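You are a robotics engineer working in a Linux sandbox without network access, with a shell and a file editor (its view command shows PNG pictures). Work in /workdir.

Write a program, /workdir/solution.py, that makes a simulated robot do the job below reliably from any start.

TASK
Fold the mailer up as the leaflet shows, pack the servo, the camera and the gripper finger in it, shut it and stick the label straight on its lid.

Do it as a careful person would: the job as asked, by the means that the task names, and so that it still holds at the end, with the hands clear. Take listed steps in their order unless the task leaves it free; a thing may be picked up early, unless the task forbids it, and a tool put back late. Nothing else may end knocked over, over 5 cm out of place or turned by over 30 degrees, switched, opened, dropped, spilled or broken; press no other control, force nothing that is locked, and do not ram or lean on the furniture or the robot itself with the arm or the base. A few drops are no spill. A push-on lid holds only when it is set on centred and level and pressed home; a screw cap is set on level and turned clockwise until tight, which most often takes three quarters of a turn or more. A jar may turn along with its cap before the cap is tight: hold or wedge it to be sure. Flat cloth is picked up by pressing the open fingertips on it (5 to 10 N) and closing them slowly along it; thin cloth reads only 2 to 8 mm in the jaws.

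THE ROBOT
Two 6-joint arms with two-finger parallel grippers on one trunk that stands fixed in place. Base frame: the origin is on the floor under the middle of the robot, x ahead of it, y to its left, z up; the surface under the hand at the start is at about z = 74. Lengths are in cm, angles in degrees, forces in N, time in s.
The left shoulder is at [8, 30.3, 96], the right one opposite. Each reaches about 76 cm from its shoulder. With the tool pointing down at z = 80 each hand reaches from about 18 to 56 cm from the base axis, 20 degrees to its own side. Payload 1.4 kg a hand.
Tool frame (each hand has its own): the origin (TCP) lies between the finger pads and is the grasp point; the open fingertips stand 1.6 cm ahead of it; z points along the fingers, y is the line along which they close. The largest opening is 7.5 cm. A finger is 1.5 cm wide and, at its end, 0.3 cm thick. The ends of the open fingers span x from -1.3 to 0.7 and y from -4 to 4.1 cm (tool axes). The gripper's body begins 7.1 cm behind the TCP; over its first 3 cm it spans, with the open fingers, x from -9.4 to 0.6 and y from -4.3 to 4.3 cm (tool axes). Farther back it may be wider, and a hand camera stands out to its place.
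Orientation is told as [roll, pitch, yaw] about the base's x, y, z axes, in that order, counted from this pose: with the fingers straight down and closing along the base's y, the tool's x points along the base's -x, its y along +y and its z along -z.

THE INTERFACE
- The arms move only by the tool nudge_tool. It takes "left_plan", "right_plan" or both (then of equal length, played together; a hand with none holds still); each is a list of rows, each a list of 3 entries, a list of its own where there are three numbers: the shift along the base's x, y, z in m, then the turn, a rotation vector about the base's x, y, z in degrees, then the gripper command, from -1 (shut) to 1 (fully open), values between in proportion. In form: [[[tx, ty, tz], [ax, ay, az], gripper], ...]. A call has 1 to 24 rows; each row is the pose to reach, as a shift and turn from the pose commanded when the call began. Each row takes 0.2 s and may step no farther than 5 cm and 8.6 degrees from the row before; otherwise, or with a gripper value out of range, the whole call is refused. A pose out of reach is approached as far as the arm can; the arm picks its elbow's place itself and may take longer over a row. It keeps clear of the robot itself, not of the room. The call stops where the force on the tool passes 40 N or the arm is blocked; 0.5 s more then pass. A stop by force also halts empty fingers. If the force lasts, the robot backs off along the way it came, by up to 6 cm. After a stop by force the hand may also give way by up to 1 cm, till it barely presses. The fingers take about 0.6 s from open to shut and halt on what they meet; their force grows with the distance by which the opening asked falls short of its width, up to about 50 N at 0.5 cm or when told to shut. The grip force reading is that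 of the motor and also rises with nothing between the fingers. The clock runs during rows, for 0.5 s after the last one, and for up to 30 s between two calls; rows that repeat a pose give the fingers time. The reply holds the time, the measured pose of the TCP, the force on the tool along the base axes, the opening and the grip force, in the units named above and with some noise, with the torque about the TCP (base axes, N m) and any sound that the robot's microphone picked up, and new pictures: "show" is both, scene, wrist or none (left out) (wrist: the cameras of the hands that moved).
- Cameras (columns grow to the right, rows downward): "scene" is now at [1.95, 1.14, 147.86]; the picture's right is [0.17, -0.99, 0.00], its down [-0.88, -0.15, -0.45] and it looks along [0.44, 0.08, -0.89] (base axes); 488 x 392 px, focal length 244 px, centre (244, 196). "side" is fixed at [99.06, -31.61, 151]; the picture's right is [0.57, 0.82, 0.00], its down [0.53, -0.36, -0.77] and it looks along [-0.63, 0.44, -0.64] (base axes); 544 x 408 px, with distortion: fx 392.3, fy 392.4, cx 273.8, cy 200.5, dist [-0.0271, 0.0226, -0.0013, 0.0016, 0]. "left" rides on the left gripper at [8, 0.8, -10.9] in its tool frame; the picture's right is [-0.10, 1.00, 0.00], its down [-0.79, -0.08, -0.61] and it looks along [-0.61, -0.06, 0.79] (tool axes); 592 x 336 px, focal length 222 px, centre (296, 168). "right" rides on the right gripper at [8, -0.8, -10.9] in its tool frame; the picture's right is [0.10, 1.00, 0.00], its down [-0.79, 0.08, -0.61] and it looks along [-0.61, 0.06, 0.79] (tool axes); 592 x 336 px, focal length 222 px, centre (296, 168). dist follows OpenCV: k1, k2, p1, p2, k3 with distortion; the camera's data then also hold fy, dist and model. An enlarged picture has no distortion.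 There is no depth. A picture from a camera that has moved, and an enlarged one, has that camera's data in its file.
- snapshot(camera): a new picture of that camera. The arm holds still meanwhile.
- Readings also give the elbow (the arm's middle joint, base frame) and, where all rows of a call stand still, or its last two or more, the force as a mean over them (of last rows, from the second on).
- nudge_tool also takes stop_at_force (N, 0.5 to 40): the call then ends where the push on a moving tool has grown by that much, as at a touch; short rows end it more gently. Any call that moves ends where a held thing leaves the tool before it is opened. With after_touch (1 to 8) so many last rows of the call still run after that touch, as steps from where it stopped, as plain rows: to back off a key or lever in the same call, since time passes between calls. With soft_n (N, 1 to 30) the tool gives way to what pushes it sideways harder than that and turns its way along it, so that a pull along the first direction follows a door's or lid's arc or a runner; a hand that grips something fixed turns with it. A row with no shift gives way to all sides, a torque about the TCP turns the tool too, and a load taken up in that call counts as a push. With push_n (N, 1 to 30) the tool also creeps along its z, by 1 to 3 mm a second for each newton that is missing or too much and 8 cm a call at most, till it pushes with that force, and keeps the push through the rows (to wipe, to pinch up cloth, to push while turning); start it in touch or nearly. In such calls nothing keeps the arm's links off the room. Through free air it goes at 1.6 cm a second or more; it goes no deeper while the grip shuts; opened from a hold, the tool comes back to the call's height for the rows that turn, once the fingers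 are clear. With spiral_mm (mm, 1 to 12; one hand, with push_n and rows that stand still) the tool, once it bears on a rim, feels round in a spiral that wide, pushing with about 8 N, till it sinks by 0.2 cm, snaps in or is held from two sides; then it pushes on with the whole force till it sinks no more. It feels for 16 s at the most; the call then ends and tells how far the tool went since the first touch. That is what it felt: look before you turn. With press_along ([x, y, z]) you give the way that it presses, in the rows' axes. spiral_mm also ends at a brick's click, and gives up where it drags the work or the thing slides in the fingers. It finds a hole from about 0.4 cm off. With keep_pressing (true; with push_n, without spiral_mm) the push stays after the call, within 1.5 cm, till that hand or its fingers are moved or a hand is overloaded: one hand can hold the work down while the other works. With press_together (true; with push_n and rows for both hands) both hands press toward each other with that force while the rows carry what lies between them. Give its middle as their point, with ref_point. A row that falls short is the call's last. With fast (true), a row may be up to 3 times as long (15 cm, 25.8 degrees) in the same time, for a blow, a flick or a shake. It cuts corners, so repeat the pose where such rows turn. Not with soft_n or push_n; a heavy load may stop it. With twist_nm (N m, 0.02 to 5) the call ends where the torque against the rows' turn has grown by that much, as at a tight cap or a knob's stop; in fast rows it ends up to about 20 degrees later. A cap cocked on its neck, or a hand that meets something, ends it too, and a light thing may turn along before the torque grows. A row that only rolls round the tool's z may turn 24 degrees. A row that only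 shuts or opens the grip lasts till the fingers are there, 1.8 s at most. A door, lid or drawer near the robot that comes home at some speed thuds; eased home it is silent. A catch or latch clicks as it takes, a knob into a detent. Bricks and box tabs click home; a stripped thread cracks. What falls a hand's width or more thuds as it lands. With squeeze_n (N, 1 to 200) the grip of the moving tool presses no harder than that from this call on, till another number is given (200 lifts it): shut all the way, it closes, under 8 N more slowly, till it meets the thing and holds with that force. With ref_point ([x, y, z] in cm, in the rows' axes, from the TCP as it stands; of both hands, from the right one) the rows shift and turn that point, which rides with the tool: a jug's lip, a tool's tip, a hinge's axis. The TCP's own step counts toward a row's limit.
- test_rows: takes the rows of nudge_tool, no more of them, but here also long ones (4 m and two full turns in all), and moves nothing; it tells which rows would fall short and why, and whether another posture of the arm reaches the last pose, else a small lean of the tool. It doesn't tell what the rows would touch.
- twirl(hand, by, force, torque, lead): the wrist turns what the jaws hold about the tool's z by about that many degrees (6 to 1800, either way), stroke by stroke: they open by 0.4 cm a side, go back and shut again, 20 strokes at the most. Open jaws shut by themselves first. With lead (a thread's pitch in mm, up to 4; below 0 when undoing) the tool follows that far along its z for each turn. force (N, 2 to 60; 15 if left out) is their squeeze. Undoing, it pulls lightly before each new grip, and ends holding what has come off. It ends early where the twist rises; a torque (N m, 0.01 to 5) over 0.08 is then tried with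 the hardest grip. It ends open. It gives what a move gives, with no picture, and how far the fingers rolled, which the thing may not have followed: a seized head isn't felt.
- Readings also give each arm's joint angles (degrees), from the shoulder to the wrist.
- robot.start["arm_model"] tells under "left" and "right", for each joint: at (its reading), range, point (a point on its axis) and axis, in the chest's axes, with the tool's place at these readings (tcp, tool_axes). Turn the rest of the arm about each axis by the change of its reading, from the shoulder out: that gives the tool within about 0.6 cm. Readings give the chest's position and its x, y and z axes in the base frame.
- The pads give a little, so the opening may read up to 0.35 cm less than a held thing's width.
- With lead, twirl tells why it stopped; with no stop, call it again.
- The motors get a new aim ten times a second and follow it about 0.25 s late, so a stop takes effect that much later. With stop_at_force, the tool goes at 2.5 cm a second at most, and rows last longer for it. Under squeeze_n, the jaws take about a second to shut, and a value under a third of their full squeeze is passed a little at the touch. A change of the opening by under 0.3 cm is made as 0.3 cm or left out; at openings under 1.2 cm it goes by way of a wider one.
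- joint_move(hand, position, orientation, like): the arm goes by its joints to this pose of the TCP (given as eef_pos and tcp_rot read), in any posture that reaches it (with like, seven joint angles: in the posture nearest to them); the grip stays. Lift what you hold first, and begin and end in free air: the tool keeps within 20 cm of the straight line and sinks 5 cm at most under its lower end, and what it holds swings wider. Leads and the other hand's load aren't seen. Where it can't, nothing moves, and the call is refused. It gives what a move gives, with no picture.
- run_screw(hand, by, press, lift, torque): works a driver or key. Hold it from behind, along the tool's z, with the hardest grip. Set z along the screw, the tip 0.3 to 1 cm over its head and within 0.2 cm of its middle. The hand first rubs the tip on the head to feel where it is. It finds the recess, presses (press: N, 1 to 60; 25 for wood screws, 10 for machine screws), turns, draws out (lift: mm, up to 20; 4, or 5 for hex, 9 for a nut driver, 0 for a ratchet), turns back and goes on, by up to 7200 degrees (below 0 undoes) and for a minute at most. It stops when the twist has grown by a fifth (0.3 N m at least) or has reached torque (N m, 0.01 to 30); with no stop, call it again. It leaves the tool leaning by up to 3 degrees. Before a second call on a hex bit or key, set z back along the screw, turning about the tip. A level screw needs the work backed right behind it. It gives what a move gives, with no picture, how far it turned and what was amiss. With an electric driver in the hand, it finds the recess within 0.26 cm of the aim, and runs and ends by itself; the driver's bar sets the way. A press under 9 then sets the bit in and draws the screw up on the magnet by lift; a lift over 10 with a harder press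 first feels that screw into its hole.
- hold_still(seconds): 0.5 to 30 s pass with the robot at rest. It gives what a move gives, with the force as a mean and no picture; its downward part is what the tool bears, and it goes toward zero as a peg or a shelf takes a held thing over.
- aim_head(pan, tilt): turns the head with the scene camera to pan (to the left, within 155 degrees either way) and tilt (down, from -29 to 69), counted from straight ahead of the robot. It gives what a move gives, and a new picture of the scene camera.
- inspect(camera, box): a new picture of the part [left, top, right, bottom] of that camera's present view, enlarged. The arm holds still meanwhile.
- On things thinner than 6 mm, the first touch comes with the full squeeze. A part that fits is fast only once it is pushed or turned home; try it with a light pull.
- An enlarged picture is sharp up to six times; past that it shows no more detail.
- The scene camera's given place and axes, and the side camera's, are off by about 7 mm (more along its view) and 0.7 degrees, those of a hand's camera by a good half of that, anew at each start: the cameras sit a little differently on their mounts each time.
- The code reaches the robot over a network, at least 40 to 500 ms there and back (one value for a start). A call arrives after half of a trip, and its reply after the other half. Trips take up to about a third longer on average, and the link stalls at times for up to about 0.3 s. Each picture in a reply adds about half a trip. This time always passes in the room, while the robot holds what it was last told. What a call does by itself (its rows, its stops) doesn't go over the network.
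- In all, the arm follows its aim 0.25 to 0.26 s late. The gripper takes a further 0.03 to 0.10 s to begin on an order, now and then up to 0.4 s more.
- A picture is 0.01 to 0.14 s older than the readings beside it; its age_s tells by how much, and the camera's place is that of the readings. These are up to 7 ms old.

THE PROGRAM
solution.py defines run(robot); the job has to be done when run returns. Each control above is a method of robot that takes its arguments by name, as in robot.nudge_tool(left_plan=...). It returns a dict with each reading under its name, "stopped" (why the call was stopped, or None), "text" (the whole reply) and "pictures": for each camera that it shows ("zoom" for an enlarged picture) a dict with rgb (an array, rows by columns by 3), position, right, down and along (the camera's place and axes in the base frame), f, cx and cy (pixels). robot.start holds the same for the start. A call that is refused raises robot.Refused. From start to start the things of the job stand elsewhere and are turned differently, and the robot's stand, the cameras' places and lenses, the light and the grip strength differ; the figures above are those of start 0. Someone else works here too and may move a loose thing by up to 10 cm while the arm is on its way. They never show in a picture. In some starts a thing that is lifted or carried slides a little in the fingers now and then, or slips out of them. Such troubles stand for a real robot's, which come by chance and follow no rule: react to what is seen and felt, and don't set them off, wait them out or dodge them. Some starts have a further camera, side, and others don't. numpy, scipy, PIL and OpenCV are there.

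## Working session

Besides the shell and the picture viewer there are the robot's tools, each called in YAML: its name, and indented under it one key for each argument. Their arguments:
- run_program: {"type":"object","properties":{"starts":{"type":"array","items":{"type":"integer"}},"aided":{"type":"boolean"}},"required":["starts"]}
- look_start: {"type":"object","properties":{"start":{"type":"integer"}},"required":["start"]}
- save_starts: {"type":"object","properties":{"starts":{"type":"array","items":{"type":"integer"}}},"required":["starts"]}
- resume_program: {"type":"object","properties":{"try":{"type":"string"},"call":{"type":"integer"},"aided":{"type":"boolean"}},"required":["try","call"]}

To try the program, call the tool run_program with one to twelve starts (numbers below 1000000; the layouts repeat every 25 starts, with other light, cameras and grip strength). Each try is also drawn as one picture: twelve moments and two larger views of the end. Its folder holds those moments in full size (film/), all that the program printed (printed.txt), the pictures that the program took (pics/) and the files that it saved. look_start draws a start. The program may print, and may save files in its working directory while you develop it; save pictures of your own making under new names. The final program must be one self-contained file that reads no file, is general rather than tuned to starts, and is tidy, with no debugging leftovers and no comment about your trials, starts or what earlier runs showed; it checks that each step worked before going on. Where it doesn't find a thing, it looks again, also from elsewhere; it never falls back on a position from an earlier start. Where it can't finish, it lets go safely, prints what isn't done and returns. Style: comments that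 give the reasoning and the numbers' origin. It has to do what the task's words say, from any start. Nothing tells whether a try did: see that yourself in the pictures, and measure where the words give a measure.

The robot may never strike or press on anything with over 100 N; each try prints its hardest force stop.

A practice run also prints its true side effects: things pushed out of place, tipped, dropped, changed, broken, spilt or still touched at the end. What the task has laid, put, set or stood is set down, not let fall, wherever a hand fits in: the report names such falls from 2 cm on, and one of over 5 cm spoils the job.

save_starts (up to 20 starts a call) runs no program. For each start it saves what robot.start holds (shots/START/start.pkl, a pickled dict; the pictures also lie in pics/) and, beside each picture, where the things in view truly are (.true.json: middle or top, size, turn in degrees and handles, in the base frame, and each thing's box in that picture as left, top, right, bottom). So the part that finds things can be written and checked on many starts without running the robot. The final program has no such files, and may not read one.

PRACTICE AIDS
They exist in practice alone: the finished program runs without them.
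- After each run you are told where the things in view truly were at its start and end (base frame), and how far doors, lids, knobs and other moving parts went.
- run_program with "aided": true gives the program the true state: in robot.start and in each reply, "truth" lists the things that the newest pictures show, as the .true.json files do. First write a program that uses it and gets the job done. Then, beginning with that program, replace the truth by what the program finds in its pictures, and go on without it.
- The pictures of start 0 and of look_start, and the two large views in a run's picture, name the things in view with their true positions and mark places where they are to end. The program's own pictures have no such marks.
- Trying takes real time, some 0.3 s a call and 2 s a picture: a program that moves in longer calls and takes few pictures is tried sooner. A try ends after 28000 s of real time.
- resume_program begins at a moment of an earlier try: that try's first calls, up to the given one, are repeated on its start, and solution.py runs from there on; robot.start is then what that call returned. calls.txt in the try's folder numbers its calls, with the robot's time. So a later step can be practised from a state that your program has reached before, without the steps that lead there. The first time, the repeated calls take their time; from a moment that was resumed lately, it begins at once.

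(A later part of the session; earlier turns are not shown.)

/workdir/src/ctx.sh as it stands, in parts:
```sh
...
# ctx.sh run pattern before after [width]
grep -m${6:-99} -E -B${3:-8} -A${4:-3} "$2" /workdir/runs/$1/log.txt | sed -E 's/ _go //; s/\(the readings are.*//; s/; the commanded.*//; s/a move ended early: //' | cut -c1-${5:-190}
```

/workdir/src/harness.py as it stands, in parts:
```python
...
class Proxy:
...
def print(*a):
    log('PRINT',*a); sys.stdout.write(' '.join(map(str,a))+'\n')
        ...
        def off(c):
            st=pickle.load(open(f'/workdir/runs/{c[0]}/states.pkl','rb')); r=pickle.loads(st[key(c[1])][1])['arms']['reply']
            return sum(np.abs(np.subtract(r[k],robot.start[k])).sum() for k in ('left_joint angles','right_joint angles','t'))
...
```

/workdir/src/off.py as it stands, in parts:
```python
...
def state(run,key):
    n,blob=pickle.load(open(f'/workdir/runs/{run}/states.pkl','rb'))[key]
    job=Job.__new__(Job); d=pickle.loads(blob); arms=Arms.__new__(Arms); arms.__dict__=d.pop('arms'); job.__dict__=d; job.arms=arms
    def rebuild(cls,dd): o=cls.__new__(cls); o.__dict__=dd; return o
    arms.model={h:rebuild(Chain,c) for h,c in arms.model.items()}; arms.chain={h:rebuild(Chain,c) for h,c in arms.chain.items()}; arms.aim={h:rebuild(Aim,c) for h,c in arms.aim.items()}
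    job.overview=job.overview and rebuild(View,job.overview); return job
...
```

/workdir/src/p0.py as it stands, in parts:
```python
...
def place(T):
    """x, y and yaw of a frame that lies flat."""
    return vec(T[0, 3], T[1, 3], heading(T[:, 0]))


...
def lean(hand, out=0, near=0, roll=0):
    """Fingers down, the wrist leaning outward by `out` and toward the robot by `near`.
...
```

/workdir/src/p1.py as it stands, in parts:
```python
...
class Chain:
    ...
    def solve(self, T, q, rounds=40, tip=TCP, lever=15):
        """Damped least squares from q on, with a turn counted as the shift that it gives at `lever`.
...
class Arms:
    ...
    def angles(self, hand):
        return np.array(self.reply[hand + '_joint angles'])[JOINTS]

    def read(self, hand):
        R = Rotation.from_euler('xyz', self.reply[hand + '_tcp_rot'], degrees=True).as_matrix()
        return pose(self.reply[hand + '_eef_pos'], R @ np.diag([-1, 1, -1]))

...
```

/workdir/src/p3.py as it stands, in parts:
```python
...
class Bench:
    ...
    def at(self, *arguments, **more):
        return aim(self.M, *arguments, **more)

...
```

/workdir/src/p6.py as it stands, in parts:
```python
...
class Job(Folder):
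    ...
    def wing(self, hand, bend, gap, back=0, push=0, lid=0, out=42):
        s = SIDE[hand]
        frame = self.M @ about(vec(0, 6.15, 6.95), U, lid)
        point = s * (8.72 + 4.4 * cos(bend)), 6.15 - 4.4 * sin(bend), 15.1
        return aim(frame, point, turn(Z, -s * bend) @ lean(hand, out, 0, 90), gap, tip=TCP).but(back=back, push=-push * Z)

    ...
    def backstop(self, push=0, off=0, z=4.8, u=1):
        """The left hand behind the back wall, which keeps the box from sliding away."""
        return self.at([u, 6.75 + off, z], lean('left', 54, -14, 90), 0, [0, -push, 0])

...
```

```bash
cd /workdir; grep -m3 LABEL runs/109_start186/log.txt; awk '/=== 18,0/,0' runs/109_start186/log.txt | sed -E 's/ _go //; s/\(the readings are.*//; s/; the commanded.*//; s/a move ended early: //' | cut -c1-230 | head -70
```

```text
13 LABEL 0.98 [ 37.4 -49.2 -82.9] 81.50 ([37.0, -49.2, 81.5], -83.0)
530 LABEL 0.98 [ 37.4 -49.2 -82.9] 81.50 ([37.0, -49.2, 81.5], -83.0)
532 LABEL 0.93 [ 37.4 -49.1 -82.2] 81.71 ([37.0, -49.2, 81.5], -83.0)
=== 18,0 sticking the label on call 528 t 896 22:19:26
530 LABEL 0.98 [ 37.4 -49.2 -82.9] 81.50 ([37.0, -49.2, 81.5], -83.0)
531   r[47.4,-17.4,12.8] e[0.1,-0.4,0.2] F[1,0,1] g4.00  
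532 LABEL 0.93 [ 37.4 -49.1 -82.2] 81.71 ([37.0, -49.2, 81.5], -83.0)
533   r[47.1,-15.9,7.6] e[-0.1,0,0] F[-1,-1,0] g4.00  
534   r[47.2,-15.8,7.5] e[0,0,-0.1] F[-1,-1,0] g4.00  
535   r[47.3,-14.1,7.6] e[0,0,0] F[-1,-1,0] g4.00  
536   r[47.2,-13.8,8.7] e[0,-0.4,-0.1] F[-1,-1,-1] g4.00  LAB(37.1,-49.2,8.1,-83) 
537   r[47.3,-14.9,7.4] e[0,0.2,-0.1] F[0,-1,0] g00  LAB(39.4,-49.8,7.6,-87,t1) 
538   r[47.1,-11.6,13.8] e[-0.1,0.2,0.1] F[0,0,0] g00  
539   r[47.1,-11.6,17.8] e[-0.1,0.2,0.1] F[0,1,0] g00  
=== 18,1 sticking the label on call 539 t 912 22:19:53
540   r[17.9,-3.1,17.8] e[-0.1,-0.1,-0.2] F[2,-2,-1] g00  
541 LOOK [ 43.3  -0.6 -82.5] err [-0.1  0.1  0.5] n 159  
542   l[-11.0,5.1,13.8] e[0,0.1,-0.1] F[0,-3,-1] g00 r[2.8,-1.9,13.0] e[0.3,-0.1,0.1] F[2,-1,2] g00  
543 LOOK [ 43.3  -0.7 -82.4] err [-0.1  0.   0.6] n 95  
544   r[2.4,-1.7,11.4] e[-0.1,0.1,-0.1] F[1,0,1] g00  
545 LABEL 0.02 [ 44.4  -3.  -77.9] 84.34 ([39.4, -49.8, 81.6], -87.0)
545 LABEL 0.02 [ 44.   -2.6 -80.2] 84.34 ([39.4, -49.8, 81.6], -87.0)
545 LABEL 0.01 [ 44.6  -3.5 -81.2] 84.34 ([39.4, -49.8, 81.6], -87.0)
FAILED Failed('the label is not in the hand')
546   l[-11.0,5.2,13.8] e[0,0.1,0] F[0,-2,0] g1.18  
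547   r[2.4,-1.6,11.4] e[0,0.1,0] F[1,-1,1] g1.18  
548   l[-13.5,5.5,18.0] e[0,-0.1,-0.1] F[0,1,0] g1.18  
549   l[-13.4,5.7,24.3] e[0.1,0.2,0.1] F[-1,-4,-1] g1.18  
550   r[2.2,-6.3,13.4] e[-0.2,0,0.1] F[-1,1,0] g1.18  
551   r[2.3,-6.3,19.1] e[-0.1,0,-0.2] F[1,0,-1] g1.18  
552   l[-40.8,-13.3,26.0] e[0,-0.3,0] F[-1,1,1] g00 r[34.5,-23.1,26.0] e[-0.1,0,0] F[-1,0,-1] g00  
=== 18,0 sticking the label on call 552 t 930 22:20:18
554 LABEL 0.43 [ 40.8 -48.8   3.8] 81.50 ([39.4, -49.8, 81.6], -87.0)
555   r[34.5,-23.1,26.0] e[-0.1,0,0] F[-1,-1,-1] g00  
558 LABEL 0.47 [ 40.9 -50.7   3.5] 81.50 ([39.4, -49.8, 81.6], -87.0)
560   r[34.5,-23.1,25.9] e[-0.1,0,-0.1] F[-1,0,0] g00  
563 LABEL 0.18 [  39.7  -49.9 -150.9] 81.50 ([39.4, -49.8, 81.6], -87.0)
FAILED Failed('the label is not to be seen')
565   l[-40.8,-13.5,26.1] e[0,-0.1,0] F[0,1,1] g1.18  
566   r[34.5,-23.1,25.8] e[0,0,-0.1] F[-1,0,-1] g1.18  
567   l[-40.8,-13.1,25.8] e[-0.1,-0.1,-0.2] F[1,0,-2] g00 r[34.5,-23.0,26.1] e[-0.1,0.1,0.1] F[-1,2,0] g00  
=== 18,0 sticking the label on call 567 t 942 22:20:44
569 LABEL 0.43 [ 40.8 -48.8   3.7] 81.50 ([39.4, -49.8, 81.6], -87.0)
570   r[34.5,-23.0,26.0] e[-0.1,0.1,0] F[0,0,1] g00  
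573 LABEL 0.48 [ 40.9 -50.7   3.8] 81.50 ([39.4, -49.8, 81.6], -87.0)
575   r[34.5,-23.0,26.0] e[-0.1,0.1,0] F[0,2,0] g00  
578 LABEL 0.21 [  39.7  -49.6 -152.6] 81.50 ([39.4, -49.8, 81.6], -87.0)
FAILED Failed('the label is not to be seen')

PRINT STOP Failed('the label is not to be seen')
STATE Ri=91 Rt=89 Ro=90 Rfe=90 Rbe=90 Li=91 F=89 Rw=88 Lt=88 Lo=90 Lfe=90 B=91 Lbe=90 Lw=89 lid=91 flap=88
```

```bash
cd /workdir; sed -n '364,382p' runs/109_start183/calls.txt | cut -c1-260; ls runs/109_start183 runs/109_start183/film; cat > /tmp/q.py <<'E'
import sys; sys.path.insert(0,'/workdir/src')
exec(open('/workdir/src/off.py').read())
for run in ('109_start183','109_start190','109_start194','109_start177'):
    job=state(run,(16,0)); c=job.arms.chain['left']
    print(run,place(job.M),job.arms.angles('left'), c.at-job.arms.model['left'].at)
    q=job.arms.angles('left')
    for g in [job.wing('left',90,1.5,3.3,lid=38,out=34), job.at([-16, -7, 14], lean('left', 25, 45, 25), 3), job.at([-16, 8, 12], lean('left', 38, -3, 80), 0), job.backstop(0, 2.2, 8, -3), job.backstop(0, 1.5), job.backstop(0,0.1)]:
        q,r=c.solve(g.T,q,100); print('   ',q,r)
print(c.range.T)
E
python3 /tmp/q.py
```

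```text
364 689.6 s nudge_tool
365 690.8 s nudge_tool
366 692.7 s nudge_tool
367 697.0 s nudge_tool
368 697.9 s joint_move
369 698.8 s joint_move
370 700.1 s nudge_tool
371 701.5 s nudge_tool
372 702.7 s nudge_tool
373 703.8 s nudge_tool
374 705.1 s nudge_tool
375 706.2 s nudge_tool
376 710.4 s nudge_tool
377 711.3 s joint_move
378 712.2 s joint_move
379 715.9 s nudge_tool
380 717.0 s nudge_tool
381 718.1 s nudge_tool
382 720.0 s nudge_tool
runs/109_start183:
calls.txt
film
film.png
log.txt
pics
printed.txt
solution.py
states.pkl

runs/109_start183/film:
00_0s.png
01_31s.png
02_58s.png
03_100s.png
04_138s.png
05_193s.png
06_243s.png
07_339s.png
08_469s.png
09_611s.png
10_679s.png
11_755s.png
109_start183 [ 44.2  -0.5 -91.6] [ 45.7  34.7 141.3 -67.2 138.   11.3] [ 0.5  0.7 -0.6  4.7  2.3 -1.6]
    [ 47.   21.6 144.9 -47.1 134.3  15.7] True
    [ 19.3  -5.1 143.3  -2.6  79.8 -14.1] True
    [  8.7  63.6  34.8  84.   54.  -73.2] True
    [ 17.4  78.4  22.   73.1  37.3 -62.6] False
    [ 21.5  82.1  22.   65.1  38.1 -56.6] False
    [ 22.   76.9  32.3  61.6  38.  -57.4] True
109_start190 [ 44.9  -0.9 -89.2] [ 47.3  35.7 139.3 -65.7 140.9  13.5] [ 0.5  1.2 -1.8  4.1  1.  -1.3]
    [ 49.1  22.6 142.6 -45.2 137.2  18.7] True
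    [ 22.2  -6.2 144.1  -4.1  82.6 -10.4] True
    [  8.7  57.7  46.1  75.7  53.1 -69.9] True
    [ 17.3  78.4  22.   72.1  36.5 -60.9] True
    [ 21.4  79.4  27.7  60.1  37.5 -54.1] True
    [ 22.   71.9  42.9  51.6  37.6 -53.2] True
109_start194 [ 44.8   1.6 -89.1] [ 45.3  33.2 145.4 -72.9 138.2  15.2] [ 0.2  1.4 -2.4  1.  -0.1  0.3]
    [ 47.1  19.  148.8 -52.  134.6  19.5] True
    [ 16.7 -11.3 147.4  -5.4  77.4 -11.9] True
    [  5.4  53.4  53.8  71.1  51.4 -72.1] True
    [ 14.5  69.1  40.   63.2  34.6 -63.4] True
    [ 18.9  70.4  45.1  50.7  35.4 -55.9] True
    [ 19.5  65.7  54.6  45.2  35.5 -55. ] True
109_start177 [ 44.3   1.3 -89.7] [ 47.2  31.8 148.  -78.3 138.5  12.4] [ 0.8  0.5 -1.9 -2.1 -0.5 -2.4]
    [ 49.1  17.2 151.  -55.6 134.6  17.8] True
    [ 17.6 -14.  149.7  -8.6  76.4 -14.4] True
    [  6.2  50.3  58.7  66.   50.4 -75.1] True
    [ 15.7  65.1  47.   56.8  33.7 -66.1] True
    [ 20.2  66.7  51.4  44.3  34.5 -58.3] True
    [ 20.7  62.5  59.8  39.4  34.6 -57.4] True
[[-148.  -88.    2.  -88.    2. -118.]
 [ 173.  118.  175.   88.  178.  118.]]
```

```bash
cd /workdir; cat src/dry.py src/fake.py
```

```text
# kinematic dry run of the whole job with vision replaced by the truth: dry.py layouts [-v] [-u until]
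import sys,os,pickle,time,traceback
sys.path.insert(0,'/workdir/src'); sys.path.insert(0,'/workdir/dev')
import fake
from lay import truth
from scipy.spatial import cKDTree
exec(''.join(open(f'/workdir/src/p{i}.py').read() for i in range(7)))
EDGES=[19.5,20,30,20,21,21,20.5,22,21.5,18,19,18,19.5,19,27,20.5,31.5,20,19.5,19,25,21,25.5,18.5,24.5]
verbose='-v' in sys.argv; until=int(sys.argv[sys.argv.index('-u')+1]) if '-u' in sys.argv else 99
class Dry(Job):
    def calibrate(s,*a):
        if a: return s.park()
        T=s.T; s.M=flat(*T['mailer']['centre'][:2],T['mailer']['yaw']); s.park()
    def survey(s):
        T=s.T; s.edge=EDGES[s.n]; s.spares={k:flat(*T[k]['centre'][:2],T[k]['yaw']) for k in SPARES}; s.label=flat(*T['label']['centre'][:2],T['label']['yaw'],81.5)
        s.fixtures[:,:31]=PLATE
        v=View(s.arms.robot.start['pictures']['scene']); c=v.from_above(ROOM); P=ROOM.points()
        # leaflet: white cells at the back left, extended to the left
        w=cv2.morphologyEx((c['silver']&(c['white'])&(P[...,0]>50)&(P[...,1]>5)).astype(np.uint8),cv2.MORPH_OPEN,np.ones((3,3)))
        x,y=LEAF[s.n]; s.fixtures*=0; s.raise_fixtures((P[...,0]>x)&(P[...,1]>y)|(P[...,1]>YMAX[s.n]))
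    def look(s,loose=None):
        for k in loose or (): s.folds.setdefault(k,0)
        return False
    def find_spare(s,*a): pass
    def find_label(s): pass
    def snap(s,c): pass
    def zoom(s,*a): pass
    def check_grip(s,*a): pass
    def check_packed(s): pass
    def look_at_lid(s):
        s.go(right=s.arms.by_joints('right', s.at([21, -4, 19], lean('right', 14, 12, 90), 7.5), WRIST_DOWN)); return s.folds['lid']>60
    def check_follows(s,*a,**k): pass
    def set_aside(s,name,k):
        was=place(s.spares[name]); Job.set_aside(s,name,k); print('   aside',name,was,'->',place(s.spares[name]))
    def stroke(s,route):
        was=place(s.M); Job.stroke(s,route); print('   stroke',was,'->',place(s.M))
    def take(s,name,way,**k):
        s.cur=name; print('   take',name,way); return Job.take(s,name,way)
    def against(s,*a,**k):
        Job.against(s,*a,**k)
        if s.folds.get('front')==0: s.folds['front']=15
    def bears(s,h): return True
    def seat_inner_wall(s,h):
        s.click=True; Job.seat_inner_wall(s,h)
LEAF={0:(58,10),1:(60,12),2:(73,13),3:(59,14),4:(62,9),5:(64,21),6:(60,2),7:(62,14),8:(63,2),9:(55,11),10:(57,18),11:(55,0),12:(60,11),13:(58,6),14:(69,11),15:(61,8),16:(73,10),17:(58,0),18:(59,11),19:(58,9),20:(66,14),21:(61,7),22:(67,18),23:(57,21),24:(66,13)}
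YMAX=[62,58,55,63,56,70,50,60,49,59,67,48,60,52,59,54,57,48,58,57,63,54,66,70,61]
spot_spare=lambda v,name,lo,hi:(3.5,J.spares[name])
fit_label=lambda v,f,r:(f,1)
spot_held_label=lambda v,f:(f,1)
CLOUD=[]
for o in OUTLINES:
    g=np.stack(np.meshgrid(np.arange(o[:,0].min(),o[:,0].max()+.01,.4),np.arange(o[:,1].min(),o[:,1].max()+.01,.4)),-1).reshape(-1,2)
    CLOUD.append(raised(np.array([p for p in g if cv2.pointPolygonTest(o.astype(np.float32),tuple(map(float,p)),True)>-0.02]),.14))
def watch(h,parts,T,gap):
    out=[]
    if J.label is None: return out
    H=J.heights(0,(),mailer=False)
    for k,p in parts.items():
        u=ROOM.at(H,p); d=(p[:,2]-TABLE-u)[(u>0)&(u!=PLATE)]
        if len(d) and d.min()<0.3 and k not in('upper',): out.append((f'{h[0]} {k}-fixture',d.min()))
        if k not in('fa','fb') and p[:,2].min()<TABLE+1 and k!='upper': out.append((f'{h[0]} {k}-table',p[:,2].min()-TABLE))
    if verbose:
        pts=np.vstack([apply(F,c) for F,c in zip(folded(J.M,J.folds),CLOUD)]); ids=np.concatenate([[i]*len(c) for i,c in enumerate(CLOUD)]); tree=cKDTree(pts)
        for k,p in parts.items():
            if k in('fa','fb'): p=p[np.linalg.norm(p-apply(T,[0,0,1.6]),axis=1)>3+gap/2]
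            d,i=tree.query(p,distance_upper_bound=0.5)
            if d.min()<0.5: out.append((f'{h[0]} {k}-{list(PANELS)[ids[i[d.argmin()]]]}',d.min()))
    return out
for n in eval(sys.argv[1]):
    R=fake.Fake(n); R.watch=watch; R.check='-q' not in sys.argv; J=Dry(R); J.T=truth(n); J.n=n; print('#### layout',n)
    if '-r' in sys.argv: R.rec=[]
    call=J.arms.call
    def c(name,**k):
        r=call(name,**k); J.arms.heard+='click'
        if getattr(J,'cur',None) and r['left_finger_gap']<0.1: J.arms.reply=dict(r,left_finger_gap=3)
        return r
    J.arms.call=c
    try:
        for i,(what,step) in enumerate(J.steps()):
            if i>=until: break
            R.what=what
            if verbose or R.check: print('  =',what,R.n,round(R.r['t']))
            for m in step: m()
        print('   ok',R.n,round(R.r['t']),'work',place(J.work))
    except Failed as e: print('   FAILED',what,e,[f.name for f in traceback.extract_tb(e.__traceback__)][1:-3],traceback.extract_tb(e.__traceback__)[-5].line if len(traceback.extract_tb(e.__traceback__))>4 else '')
    if '-r' in sys.argv: pickle.dump(R.rec,open('/tmp/rec.pkl','wb'))
# kinematic stand-in for the robot: checks reach, hand-hand and hand-body clearance
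import sys,pickle,os,runpy,json,glob,numpy as np
sys.path.insert(0,'/workdir/dev')
from base import *
import hand
from lay import truth
np.set_printoptions(legacy='1.25',suppress=True,precision=1,linewidth=200)
class Fake:
    class Refused(Exception): pass
    def __init__(s,n):
        s.start=pickle.load(open(f'/workdir/shots/{n}/start.pkl','rb')); s.start['truth']=list(truth(n).values()); s.r=dict(s.start); s.r['text']=''; s.n=0; s.fake=n
        s.ch={h:Chain(s.start['arm_model'][h],np.array(s.start['chest position'])) for h in HANDS}
        s.T={h:pose(s.r[h+'_eef_pos'],from_rpy(s.r[h+'_tcp_rot'])) for h in HANDS}
        s.q={h:np.array(s.r[h+'_joint angles'])[[0,1,3,4,5,6]] for h in HANDS}; s.watch=None; s.check=True
    def nudge_tool(s,left_plan=None,right_plan=None,**k):
        s.r=dict(s.r); s.n+=1; T0=dict(s.T); N=len(left_plan or right_plan); worst={}
        for i in range(N):
            for h,pl in (('left',left_plan),('right',right_plan)):
                if pl is None: continue
                d,a,g=pl[i]; T=pose(T0[h][:3,3]+100*np.array(d),from_rotvec(a)@T0[h][:3,:3]); q,e=s.ch[h].solve(T,s.q[h])
                if e>0.1: print('ROW SHORT',s.n,h,i,T[:3,3].round(1),q.round(0),e)
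                s.T[h],s.q[h]=T,q
                s.r[h+'_eef_pos']=T[:3,3].tolist(); s.r[h+'_tcp_rot']=to_rpy(T[:3,:3]).tolist(); s.r[h+'_joint angles']=np.insert(q,2,0).tolist(); s.r[h+'_finger_gap']=3.75*(g+1)
            if hasattr(s,'__dict__') and 'rec' in s.__dict__: s.rec.append((s.what,s.n,dict(s.T),dict(s.q),{h:s.r[h+'_finger_gap'] for h in HANDS}))
            if s.check and (N-1-i)%3==0:
                A={h:hand.arm(h,s.q[h],s.r[h+'_finger_gap']) for h in HANDS}; found=[]
                if np.linalg.norm(s.T['left'][:3,3]-s.T['right'][:3,3])<45:
                    d=hand.dist(A['left'],A['right'])
                    if d[0]<3: found.append((f'hands {d[1]}-{d[2]}',d[0]))
                for h,pl in (('left',left_plan),('right',right_plan)):
                    if pl is None: continue
                    for kp,p in A[h].items():
                        db=np.hypot(np.maximum(p[:,0]-15,0),np.maximum(p[:,2]-89.5,0)).min()
                        if db<1 and kp not in('upper','fore'): found.append((f'{h[0]} {kp}-beam',db))
                    m=np.minimum(s.q[h]-s.ch[h].range[:,0],s.ch[h].range[:,1]-s.q[h])
                    if s.q[h][2]<50: found.append((f'{h[0]} elbow',s.q[h][2]))
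                    if m.min()<5: found.append((f'{h[0]} J{m.argmin()+1}',m.min()))
                    if s.watch: found+=s.watch(h,A[h],s.T[h],s.r[h+'_finger_gap'])
                for kk,d in found: worst[kk]=min(worst.get(kk,99),d)
        if worst: print('  ',s.n,' '.join(f'[{k} {d:.1f}]' for k,d in worst.items()))
        s.r['t']+=0.5+0.2*N
        return s.r
    def __getattr__(s,n):
        if n.startswith('__'): raise AttributeError(n)
        def f(**k):
            s.n+=1; r=dict(s.r); r['pictures']=dict(s.start['pictures'],zoom=s.start['pictures']['scene']); return r
        return f
if __name__=='__main__':
    os.makedirs('/tmp/dry',exist_ok=True); os.chdir('/tmp/dry')
    R=Fake(int(sys.argv[1])); runpy.run_path('/workdir/solution.py')['run'](R); print('dry ok',R.r['t'])
```

View /workdir/runs/109_start186/film.png

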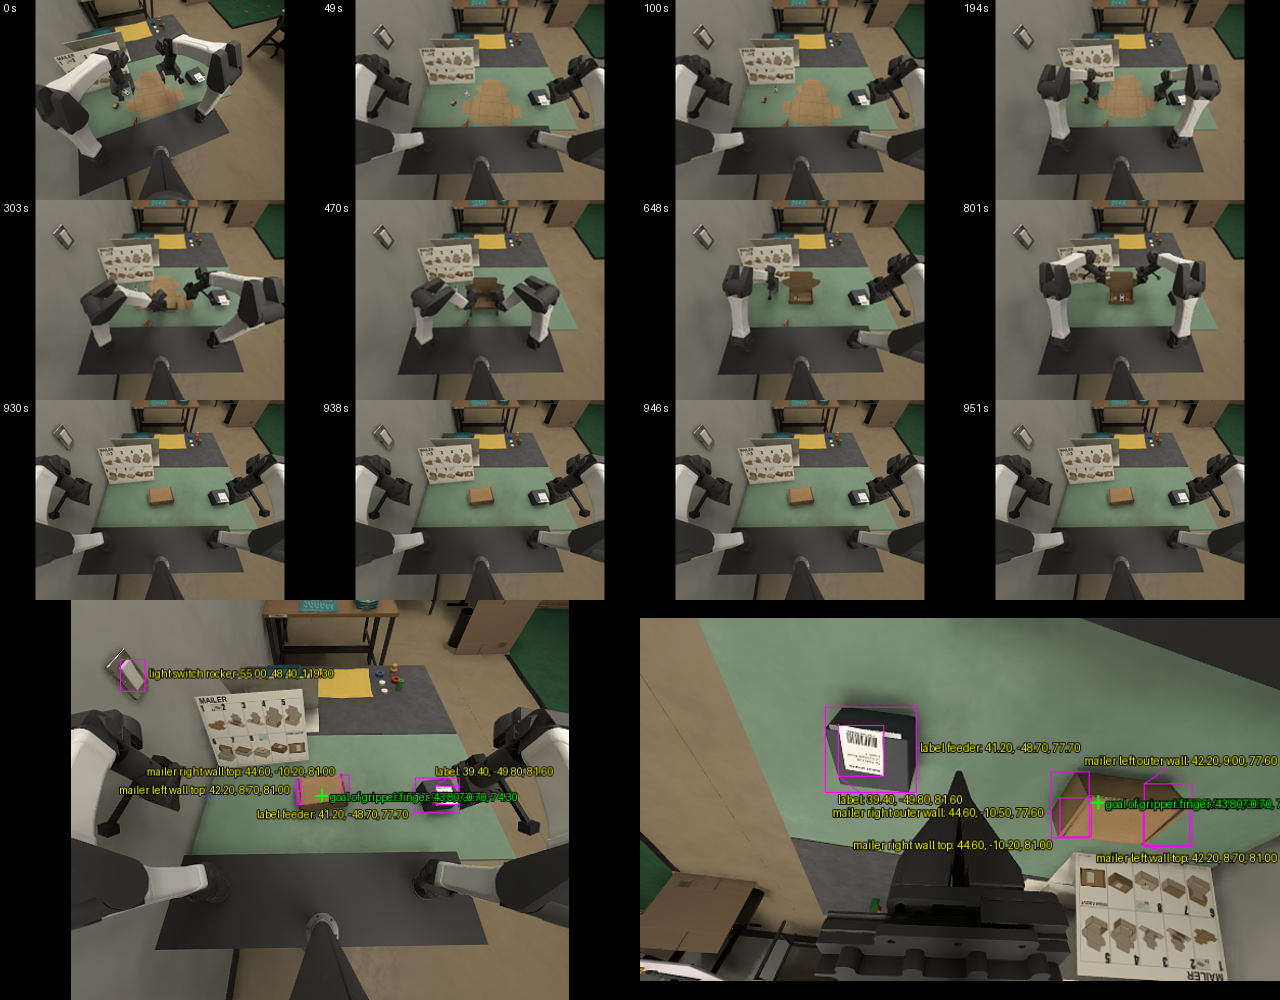

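```bash
cd /workdir; for d in runs/109_* runs/088_* runs/08[12]_*; do if grep -q "=== 18,1" $d/log.txt; then echo "## $d"; awk '/=== 18,0/,/=== 18,1/' $d/log.txt | sed -n '4p;7,10p' | sed -E 's/ _go //; s/F\[[^]]*\]//' | cut -c1-130; fi; done
```

```text
## runs/109_start177
484 LABEL 1.00 [ 65.2 -30.8 -81.9] 81.50 ([65.7, -31.1, 81.5], -82.0)
488   r[35.1,12.8,7.6] e[-0.1,-0.1,0]  g4.01  
489   r[35.2,13.0,7.5] e[0,-0.1,-0.1]  g4.01  
490   r[35.2,14.7,7.6] e[0,0,0]  g4.01  
491   r[35.2,15.1,8.6] e[0,-0.3,-0.2]  g4.01  LAB(65.7,-31.1,7.9,-82) 
## runs/109_start180
398 LABEL 0.98 [ 37.9 -31.6 -76.5] 80.90 ([39.1, -31.7, 81.5], -76.0)
401   r[32.2,-12.8,6.7] e[0,0,-0.1]  g4.00  
402   r[32.2,-12.4,7.9] e[0.1,-0.4,0]  g4.00  LAB(39.2,-31.7,7.9,-76) 
403   r[32.3,-12.9,7.7] e[0.1,0.7,1.0]  g03  LAB(39.4,-31.7,8.6,-76) 
404   r[32.0,-10.3,13.0] e[0,0,0.1]  g03  LAB(40.5,-31.4,11.8,-76,t59) 
## runs/109_start186
532 LABEL 0.93 [ 37.4 -49.1 -82.2] 81.71 ([37.0, -49.2, 81.5], -83.0)
535   r[47.3,-14.1,7.6] e[0,0,0]  g4.00  
536   r[47.2,-13.8,8.7] e[0,-0.4,-0.1]  g4.00  LAB(37.1,-49.2,8.1,-83) 
537   r[47.3,-14.9,7.4] e[0,0.2,-0.1]  g00  LAB(39.4,-49.8,7.6,-87,t1) 
538   r[47.1,-11.6,13.8] e[-0.1,0.2,0.1]  g00  
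## runs/109_start190
436 LABEL 0.98 [ 57.  -42.3 -77.5] 82.20 ([57.3, -42.2, 81.5], -78.0)
439   r[44.4,1.8,8.1] e[0.1,0.1,0]  g3.99  
440   r[44.2,2.1,8.5] e[-0.1,-0.4,-0.7]  g3.99  
441   r[44.4,1.7,9.0] e[0.2,0.9,1.0]  g03  LAB(57.9,-42.1,8.6,-78) 
442   r[44.2,4.1,14.2] e[-0.1,0,0]  g03  LAB(58.7,-41.9,11.5,-78,t60) 
## runs/109_start191
397 LABEL 0.98 [  55.6  -36.8 -119.6] 81.64 ([56.3, -36.9, 81.5], -120.0)
400   r[37.3,3.1,7.5] e[0,0,0]  g4.00  
401   r[37.6,3.5,8.4] e[-0.2,-0.2,-0.3]  g4.00  
402   r[37.2,3.2,8.4] e[0.5,0.7,1.0]  g04  LAB(56.6,-37.1,8.6,-120) 
403   r[38.8,4.9,13.4] e[-0.1,-0.1,-0.3]  g04  LAB(57.3,-37.4,11.3,-120,t60) 
## runs/109_start192
621 LABEL 0.96 [  43.   -45.8 -119.7] 81.79 ([43.3, -46.0, 81.5], -120.0)
624   r[44.3,-6.8,7.7] e[0.1,0.1,0.1]  g3.98  
625   r[44.4,-6.6,8.9] e[-0.3,-0.3,0]  g3.99  LAB(43.4,-46.0,8.0,-120) 
626   r[44.0,-7.1,8.6] e[0.3,0.6,1.0]  g02  LAB(43.6,-46.3,8.6,-120) 
627   r[45.7,-4.9,13.8] e[0.1,0.1,0]  g02  LAB(44.7,-46.9,11.5,-120,t60) 
## runs/109_start193
408 LABEL 0.98 [  35.8  -40.6 -118.4] 81.50 ([36.3, -40.7, 81.5], -119.0)
411   r[37.3,-15.8,7.5] e[0,0.1,0.1]  g4.00  
412   r[37.5,-15.6,8.4] e[-0.2,-0.3,-0.2]  g4.00  LAB(36.3,-40.8,8.0,-119) 
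413   r[37.4,-15.8,8.3] e[0.7,0.7,1.0]  g04  LAB(36.8,-41.0,8.7,-119,t1) 
414   r[38.8,-14.0,13.6] e[0,-0.1,0.1]  g04  LAB(37.6,-41.4,11.7,-118,t60) 
## runs/109_start197
489 LABEL 0.98 [  48.5  -27.2 -126.2] 81.50 ([48.4, -27.1, 81.5], -126.0)
493   r[27.0,-4.2,7.4] e[0,0.1,-0.1]  g4.00  
494   r[27.2,-4.2,7.4] e[0,-0.1,-0.1]  g4.00  
495   r[28.3,-3.0,7.6] e[0,0,0]  g4.00  
496   r[28.7,-2.8,8.6] e[-0.1,-0.3,-0.1]  g4.00  LAB(48.4,-27.2,7.9,-126) 
## runs/109_start198
454 LABEL 0.98 [ 39.6 -29.4 -91.6] 81.17 ([39.7, -29.2, 81.5], -92.0)
457   r[29.4,-11.4,7.0] e[0,0,0]  g4.00  
458   r[29.5,-10.9,8.2] e[-0.1,-0.2,-0.1]  g4.00  LAB(39.8,-29.2,8.0,-92) 
459   r[29.4,-11.6,7.9] e[0.1,0.8,0.9]  g03  LAB(40.0,-29.3,8.6,-92) 
460   r[29.9,-9.1,13.3] e[0,0,0.1]  g03  LAB(41.2,-29.2,11.8,-91,t60) 
## runs/088_start152
458 LABEL 1.00 [ 65.3 -31.  -81.9] 81.50 ([65.7, -31.1, 81.5], -82.0)
461   r[36.1,11.0,7.7] e[-0.1,-0.1,0]  g4.00  
462   r[36.1,11.3,7.6] e[0,-0.1,-0.2]  g4.00  
463   r[36.2,13.1,7.8] e[0,0.1,0.1]  g4.00  
464   r[36.2,13.5,8.7] e[0,-0.2,-0.2]  g4.00  LAB(65.8,-31.1,7.9,-82) 
## runs/088_start155
425 LABEL 0.98 [ 38.5 -31.4 -76. ] 80.86 ([39.1, -31.7, 81.5], -76.0)
428   r[32.5,-12.9,6.8] e[0.3,0.1,0.1]  g3.97  
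429   r[32.1,-12.7,8.0] e[0,-0.4,0]  g3.97  LAB(39.2,-31.7,8.0,-76) 
430   r[32.3,-12.9,7.9] e[0.1,1.0,1.3]  g03  LAB(40.0,-31.6,8.6,-75) 
431   r[32.1,-10.7,12.9] e[0,0,0]  g03  LAB(40.7,-31.4,11.3,-76,t59) 
## runs/088_start160
483 LABEL 0.96 [  28.1  -27.5 -119.9] 81.52 ([28.5, -27.2, 81.5], -120.0)
486   r[24.3,-22.7,7.3] e[-0.1,0.2,-0.1]  g4.00  
487   r[24.6,-22.5,8.5] e[-0.3,-0.2,-0.1]  g4.01  LAB(28.6,-27.2,8.0,-120) 
488   r[24.6,-23.0,7.9] e[0.8,0.5,0.6]  g03  LAB(28.9,-27.4,8.6,-120) 
489   r[26.0,-21.0,13.5] e[0,0.1,0]  g03  LAB(30.0,-27.6,12.0,-119,t60) 
## runs/088_start163
429 LABEL 0.96 [  36.3  -34.8 -127.9] 81.57 ([36.9, -34.7, 81.5], -128.0)
432   r[33.2,-14.7,7.5] e[-0.1,0.1,0.1]  g4.00  
433   r[33.5,-14.4,8.8] e[-0.3,-0.1,0.1]  g4.00  LAB(37.0,-34.7,8.1,-128) 
434   r[33.2,-14.8,8.2] e[0.7,0.6,0.8]  g01  LAB(37.3,-34.9,8.6,-128) 
435   r[35.0,-13.2,13.6] e[0,0,0]  g01  LAB(38.0,-35.4,11.8,-127,t60) 
## runs/088_start164
393 LABEL 0.96 [  60.1  -37.1 -127.1] 82.15 ([60.9, -36.9, 81.5], -127.0)
396   r[39.7,7.2,8.0] e[0.1,0,0]  g4.00  
397   r[40,7.5,9.0] e[-0.2,-0.2,-0.2]  g4.00  LAB(60.9,-36.9,7.9,-127) 
398   r[39.4,7.5,8.9] e[0.5,0.9,1.0]  g04  LAB(61.3,-37.2,8.6,-128) 
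399   r[41.4,8.8,14.1] e[0,0,0]  g04  LAB(61.8,-37.8,11.5,-127,t60) 
## runs/088_start171
441 LABEL 0.93 [ 39.1 -47.9 -77.1] 81.85 ([40.0, -48.2, 81.5], -77.0)
444   r[46.7,-14.4,7.4] e[-0.1,0,-0.4]  g3.97  LAB(40.0,-48.2,7.5,-77,t2) 
445   r[46.7,-13.4,9.1] e[-0.1,0.2,0.2]  g3.97  LAB(40.5,-48.1,8.5,-77,t48) 
446   r[47.0,-11.2,11.0] e[0.1,4.0,3.3]  g0.19  LAB(42.2,-48.8,9.9,-103,t95) 
447   r[46.5,-11.9,13.9] e[-0.2,0.1,0]  g05  LAB(41.3,-49.0,11.8,-97,t60) 
```

```bash
cd /workdir; for s in 177 197; do echo "#### $s"; awk '/=== 9,1/,/=== 9,2/' runs/109_start$s/log.txt | awk '/--- roll/,0' | sed -E 's/ _go //; s/\(the readings are.*//; s/; the commanded.*//; s/a move ended early: //' | cut -c1-170 | head -62; done
```

```text
#### 177
--- roll_inner_wall right
233   r[20.6,2.7,7.5] e[-0.1,-0.1,-0.1] F[0,0,1] g2.52  
234   r[12.6,3.3,8.6] e[-0.7,0.5,1.1] F[1,0,-1] g6.19  Ro=71 Rt=3 Ri=60 
235   r[10.9,2.9,8.0] e[-0.7,0.1,0.4] F[0,-1,1] g6.49  Ro=75 Ri=70 
236   r[8.5,2.6,7.6] e[-0.7,-0.2,0.3] F[1,0,1] g6.09  Ro=85 Ri=73 
237   r[7.9,2.8,6.6] e[0,0,0.1] F[4,0,2] g6.12  Ro=90 Ri=78 
238   r[7.8,2.8,5.6] e[0.2,0,-0.1] F[3,0,2] g5.61  Rt=8 Ri=95 
239   r[7.7,2.7,4.7] e[0,-0.1,0] F[3,0,2] g4.96  Ri=111 
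240   r[8.0,2.8,4.3] e[-0.1,0,0.5] F[5,-3,7] g4.05  Rfe=90 Rt=14 Ri=118 
241   r[8.0,3.1,4.1] e[-0.6,0.3,0.9] F[5,-4,9] g3.33  Rw=-3 Rt=26 Ri=116 
242   r[8.3,3.2,3.9] e[-0.8,0.4,1.1] F[5,-4,10] g2.55  Rt=33 Ri=119 
--- seat_inner_wall right
243   r[8.9,-3.2,8.5] e[-0.6,0,1.2] F[3,-7,19] g2.18  MAI(40.7,2.3,0.1,-88) Lbe=89 Rt=41 
244   r[8.7,-3.3,7.8] e[-0.8,-0.1,0.5] F[0,-4,16] g2.72  Ri=113 
245   r[9.0,-3.6,7.1] e[-0.5,-0.4,-0.1] F[0,-3,27] g2.58  Lfe=91 Rt=44 
246   r[9.0,-2.9,7.7] e[-0.5,0.3,0.4] F[1,-1,16] g2.04  Rt=49 
247   r[9.3,-3.3,7.1] e[-0.2,-0.1,-0.1] F[1,0,25] g1.70  Rt=54 
248   r[9.3,-2.9,7.6] e[-0.2,0.3,0.3] F[2,0,16] g0.99  Rt=59 Ri=120 
249   r[9.2,-2.6,7.8] e[-0.3,0.6,0.5] F[0,0,7] g0.88  
250   r[9.5,-3.2,7.0] e[0,0,-0.2] F[-1,0,24] g0.92  
251   r[9.3,-2.7,7.6] e[-0.2,0.5,0.3] F[0,1,13] g0.95  Rt=64 Ri=115 
252   r[9.2,-2.5,7.9] e[-0.3,0.7,0.6] F[0,0,5] g0.92  
253   r[9.5,-3.0,7.2] e[0,0.2,0] F[0,1,23] g0.95  
254   r[9.3,-2.6,7.5] e[-0.2,0.6,0.2] F[1,2,13] g0.95  Rt=69 Ri=111 
255   r[9.2,-2.4,7.8] e[-0.3,0.8,0.5] F[1,1,6] g0.95  
256   r[9.4,-3.0,7.1] e[-0.1,0.2,-0.1] F[1,1,24] g0.99  
257   r[9.2,-2.6,7.5] e[-0.3,0.6,0.2] F[1,3,13] g0.99  
258   r[9.1,-2.4,7.8] e[-0.4,0.8,0.5] F[-1,1,5] g0.92  
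259   r[9.4,-2.9,7.2] e[-0.1,0.3,0] F[2,1,22] g0.99  
260   r[9.3,-2.6,7.5] e[-0.2,0.6,0.2] F[1,3,13] g0.95  
261   r[9.1,-2.4,7.8] e[-0.4,0.8,0.5] F[0,2,4] g0.92  
262   r[9.3,-2.9,7.2] e[-0.2,0.3,0] F[0,2,24] g0.99  
263   r[9.2,-2.6,7.5] e[-0.3,0.6,0.2] F[1,4,11] g0.95  
264   r[9.1,-2.3,7.8] e[-0.4,0.9,0.5] F[0,2,4] g0.92  
265   r[9.5,-2.8,7.2] e[0,0.4,0] F[1,1,23] g0.95  
266   r[9.3,-2.5,7.5] e[-0.2,0.7,0.2] F[0,3,12] g0.95  
267   r[9.1,-2.3,7.8] e[-0.4,0.9,0.5] F[0,2,5] g0.92  
268   r[9.4,-2.8,7.2] e[-0.1,0.4,0] F[0,2,23] g0.95  
269   r[9.3,-2.6,7.5] e[-0.2,0.6,0.2] F[0,3,13] g0.95  
270   r[9.1,-2.4,7.8] e[-0.4,0.8,0.5] F[1,2,4] g0.92  
271   r[9.5,-2.9,7.1] e[0,0.3,-0.1] F[0,2,23] g0.95  
272   r[8.7,-2.4,8.1] e[-0.8,0.8,0.6] F[0,0,0] g2.45  Rt=65 Ri=95 
PRINT Trouble with the right wall: the right wall's tabs did not click home.
273   l[-10.4,1.8,3.5] e[-0.6,-0.4,-0.6] F[0,0,11] g0.20 r[8.5,5.3,3.8] e[-0.1,0.2,0.1] F[0,0,-1] g7.51  Ro=87 Rt=49 Ri=86 
274   r[15.6,5.1,14.7] e[0,0.1,0] F[-2,2,0] g7.51  Rt=40 Ri=71 
275 LOOK [ 39.9   2.4 -88.7] err [-0.7  0.1  0.3] n 155 moved {'Ro': 50, 'Ri': 29}
276   l[-9.9,1.5,3.5] e[-0.6,-0.4,-0.6] F[0,1,10] g0.20  
277   r[24.5,-1.6,9.8] e[0.2,-0.1,-0.2] F[-2,-3,0] g5.00  
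278 LOOK [ 39.9   2.4 -88.6] err [-0.7  0.1  0.4] n 185  {'Ro': 50}
279   r[15.6,-1.5,14.4] e[0,0,-0.1] F[1,-1,-1] g2.99  
--- roll_inner_wall right
280   r[21.0,2.7,7.4] e[0.2,-0.1,-0.2] F[0,-1,0] g2.58  Ro=52 
281   r[12.6,3.0,8.4] e[-0.8,0.2,0.9] F[-1,0,-2] g6.19  Rfe=84 
282   r[11.2,2.9,8.0] e[-0.4,0.1,0.4] F[3,-3,4] g6.49  Ro=57 
283   r[8.8,2.6,7.2] e[-0.4,-0.2,-0.1] F[2,-1,-1] g6.09  Ro=80 
284   r[8.0,2.4,6.1] e[0.1,-0.4,-0.4] F[3,0,1] g6.12  Ro=89 Rfe=90 Rt=37 
285   r[7.8,2.2,4.9] e[0.2,-0.6,-0.7] F[2,0,0] g5.61  Ri=74 
286   r[7.8,2.2,4.1] e[0.1,-0.6,-0.6] F[3,-1,1] g4.96  Ri=89 
287   r[8.0,2.4,4.0] e[-0.1,-0.4,0.2] F[7,-5,7] g4.11  Rt=32 Ri=102 
288   r[8.4,2.5,3.6] e[-0.2,-0.3,0.5] F[5,-6,11] g3.20  Ri=114 
289   r[8.8,2.6,3.5] e[-0.3,-0.2,0.7] F[4,-6,12] g2.31  Rt=39 Ri=119 
--- seat_inner_wall right
#### 197
--- roll_inner_wall right
247   r[20.8,2.9,7.5] e[0.1,0.1,-0.2] F[1,0,1] g2.51  
248   r[12.4,3.4,8.8] e[-1.0,0.6,1.3] F[1,1,0] g6.20  Ro=70 Rt=3 Ri=62 
249   r[10.8,3.1,8.3] e[-0.8,0.3,0.8] F[2,-1,1] g6.20  Ro=76 Ri=67 
250   r[8.4,2.8,7.9] e[-0.8,0,0.6] F[2,-2,1] g6.20  Ro=85 Ri=70 
251   r[7.8,2.9,6.8] e[-0.1,0.1,0.2] F[3,-1,3] g6.23  Ro=90 Ri=77 
252   r[7.8,2.9,5.7] e[0.2,0.1,0] F[3,0,3] g5.64  Rt=9 Ri=94 
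253   r[7.7,2.9,4.8] e[0,0.1,0.1] F[5,-1,3] g4.99  Ri=108 
254   r[7.9,2.9,4.4] e[-0.2,0.1,0.6] F[6,-3,7] g4.06  Rt=14 Ri=118 
255   r[7.8,3.1,4.2] e[-0.8,0.3,1.0] F[5,-3,8] g3.38  MAI(38.6,9.7,0.1,-92) Rt=23 Rfe=90 
256   r[8.0,3.1,4.0] e[-1.1,0.3,1.2] F[4,-3,9] g2.94 a[1,3,0]  Rt=30 
--- seat_inner_wall right
257   r[8.7,-3.7,8.5] e[-0.8,-0.5,1.2] F[3,-8,17] g2.48  Rt=37 
258   r[8.6,-3.7,7.8] e[-0.9,-0.5,0.5] F[0,-7,19] g2.85  MAI(39.0,9.6,0.1,-90) Rw=-3 Ri=112 
259   r[8.8,-3.8,7.1] e[-0.7,-0.6,-0.1] F[0,-6,26] g2.82  Rt=41 
260   r[8.8,-3.3,7.7] e[-0.7,-0.1,0.4] F[1,-5,19] g2.39  Rt=45 
261   r[9.1,-3.6,7.1] e[-0.4,-0.4,-0.1] F[0,-2,26] g2.08  Rt=50 
262   r[9.1,-3.1,7.6] e[-0.4,0.1,0.3] F[1,0,19] g1.43  Rt=55 Ri=117 
266   r[9.3,-3.3,7.1] e[-0.2,-0.1,-0.1] F[-1,-1,25] g1.27  Rt=63 Ri=112 
267   r[9.2,-3.0,7.5] e[-0.3,0.2,0.2] F[-1,1,16] g0.87  Rt=66 
268   r[9.1,-2.9,7.8] e[-0.4,0.3,0.5] F[1,0,7] g0.87  
269   r[9.4,-3.3,7.0] e[-0.1,-0.1,-0.2] F[1,1,25] g0.87  
270   r[9.2,-3.1,7.5] e[-0.3,0.1,0.2] F[-2,2,17] g0.87  
271   r[9.1,-2.9,7.8] e[-0.4,0.3,0.5] F[0,1,7] g0.90  
272   r[9.4,-3.4,7.0] e[-0.1,-0.2,-0.2] F[2,-1,25] g0.90  
273   r[9.2,-3.1,7.4] e[-0.3,0.1,0.1] F[-1,1,17] g0.90  
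274   r[9.1,-2.9,7.8] e[-0.4,0.3,0.5] F[0,0,9] g0.90  
275   r[9.4,-3.4,7.0] e[-0.1,-0.2,-0.2] F[1,-1,25] g0.90  
276   r[9.2,-3.2,7.4] e[-0.3,0,0.1] F[-2,3,16] g0.90  Rt=69 
277   r[9.1,-2.9,7.8] e[-0.4,0.3,0.5] F[0,2,8] g0.90  
278   r[9.4,-3.4,7.0] e[-0.1,-0.2,-0.2] F[2,-1,26] g0.90  
279   r[9.2,-3.2,7.5] e[-0.3,0,0.2] F[1,0,18] g0.90  
280   r[9.1,-3.0,7.8] e[-0.4,0.2,0.5] F[1,0,8] g0.90  
281   r[9.5,-3.4,7.0] e[0,-0.2,-0.2] F[0,-1,26] g0.90  
282   r[9.2,-3.1,7.5] e[-0.3,0.1,0.2] F[-1,2,18] g0.90  MAI(38.7,9.6,0.1,-88) 
283   r[9.1,-3.0,7.8] e[-0.4,0.2,0.5] F[-1,1,9] g0.90  
284   r[9.4,-3.4,7.1] e[-0.1,-0.2,-0.1] F[-1,2,25] g0.90  
285   r[9.2,-3.2,7.4] e[-0.3,0,0.1] F[-2,3,17] g0.90  
286   r[9.1,-3.0,7.8] e[-0.4,0.2,0.5] F[0,1,9] g0.90  
287   r[9.5,-3.4,7.0] e[0,-0.2,-0.2] F[1,1,25] g0.90  
288   r[8.6,-2.8,8.1] e[-0.9,0.4,0.6] F[0,1,1] g2.51  Rt=63 Ri=97 
PRINT Trouble with the right wall: the right wall's tabs did not click home.
289   l[-10.4,1.4,3.3] e[-1.0,-0.9,-0.8] F[-2,-1,12] g0.22 r[8.0,4.9,4.0] e[-0.4,0.1,0.4] F[0,0,0] g7.50  Ro=86 Rt=48 Ri=84 
290   r[15.4,4.8,14.7] e[0,0.1,0.1] F[-1,0,0] g7.50  Rt=40 Ri=70 
291 LOOK [ 38.7   9.5 -88.1] err [-0.  -0.1 -0.1] n 156  {'Ro': 51, 'Ri': 30}
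292   l[-9.7,1.8,3.3] e[-1.0,-0.8,-0.8] F[-1,-2,11] g0.22  
293   r[24.3,-1.5,10] e[0,0,0] F[0,-1,0] g4.99  
294 LOOK [ 38.7   9.5 -88.1] err [-0.  -0.1 -0.1] n 174  {'Ro': 50}
295   r[15.4,-1.5,14.5] e[-0.1,0,0] F[2,-2,0] g2.98  
--- roll_inner_wall right
296   r[20.9,2.7,7.6] e[0.1,-0.1,-0.1] F[0,0,2] g2.60  Ro=51 
297   r[12.3,3.0,8.6] e[-1.0,0.2,1.1] F[0,-1,-1] g6.20  Rfe=84 
298   r[11.0,3.5,8.6] e[-0.6,0.7,1.1] F[2,-1,1] g6.48  Ro=61 
299   r[8.8,2.6,7.4] e[-0.4,-0.2,0.1] F[1,-2,3] g6.11  Ro=81 Rfe=86 
300   r[8.0,2.5,6.3] e[0.1,-0.3,-0.3] F[2,1,1] g6.11  Ro=89 Rt=38 Rfe=90 
301   r[7.9,2.3,5.0] e[0.3,-0.5,-0.6] F[3,0,1] g5.61  Ri=74 
302   r[7.9,2.3,4.2] e[0.2,-0.5,-0.5] F[5,-1,3] g4.96  Ri=87 
303   r[8.1,2.4,4.1] e[0.1,-0.4,0.3] F[5,-3,7] g4.09  Rt=33 Ri=101 
304   r[8.4,2.5,3.9] e[-0.2,-0.3,0.7] F[7,-4,10] g3.22  Ri=112 
305   r[8.7,2.7,3.7] e[-0.4,-0.1,0.9] F[6,-5,9] g2.57  Rt=37 Ri=117 
--- seat_inner_wall right
306   r[9.1,-3.8,8.4] e[-0.4,-0.6,1.1] F[4,-10,20] g2.29  MAI(39.2,9.8,0.1,-86) Rt=43 
```

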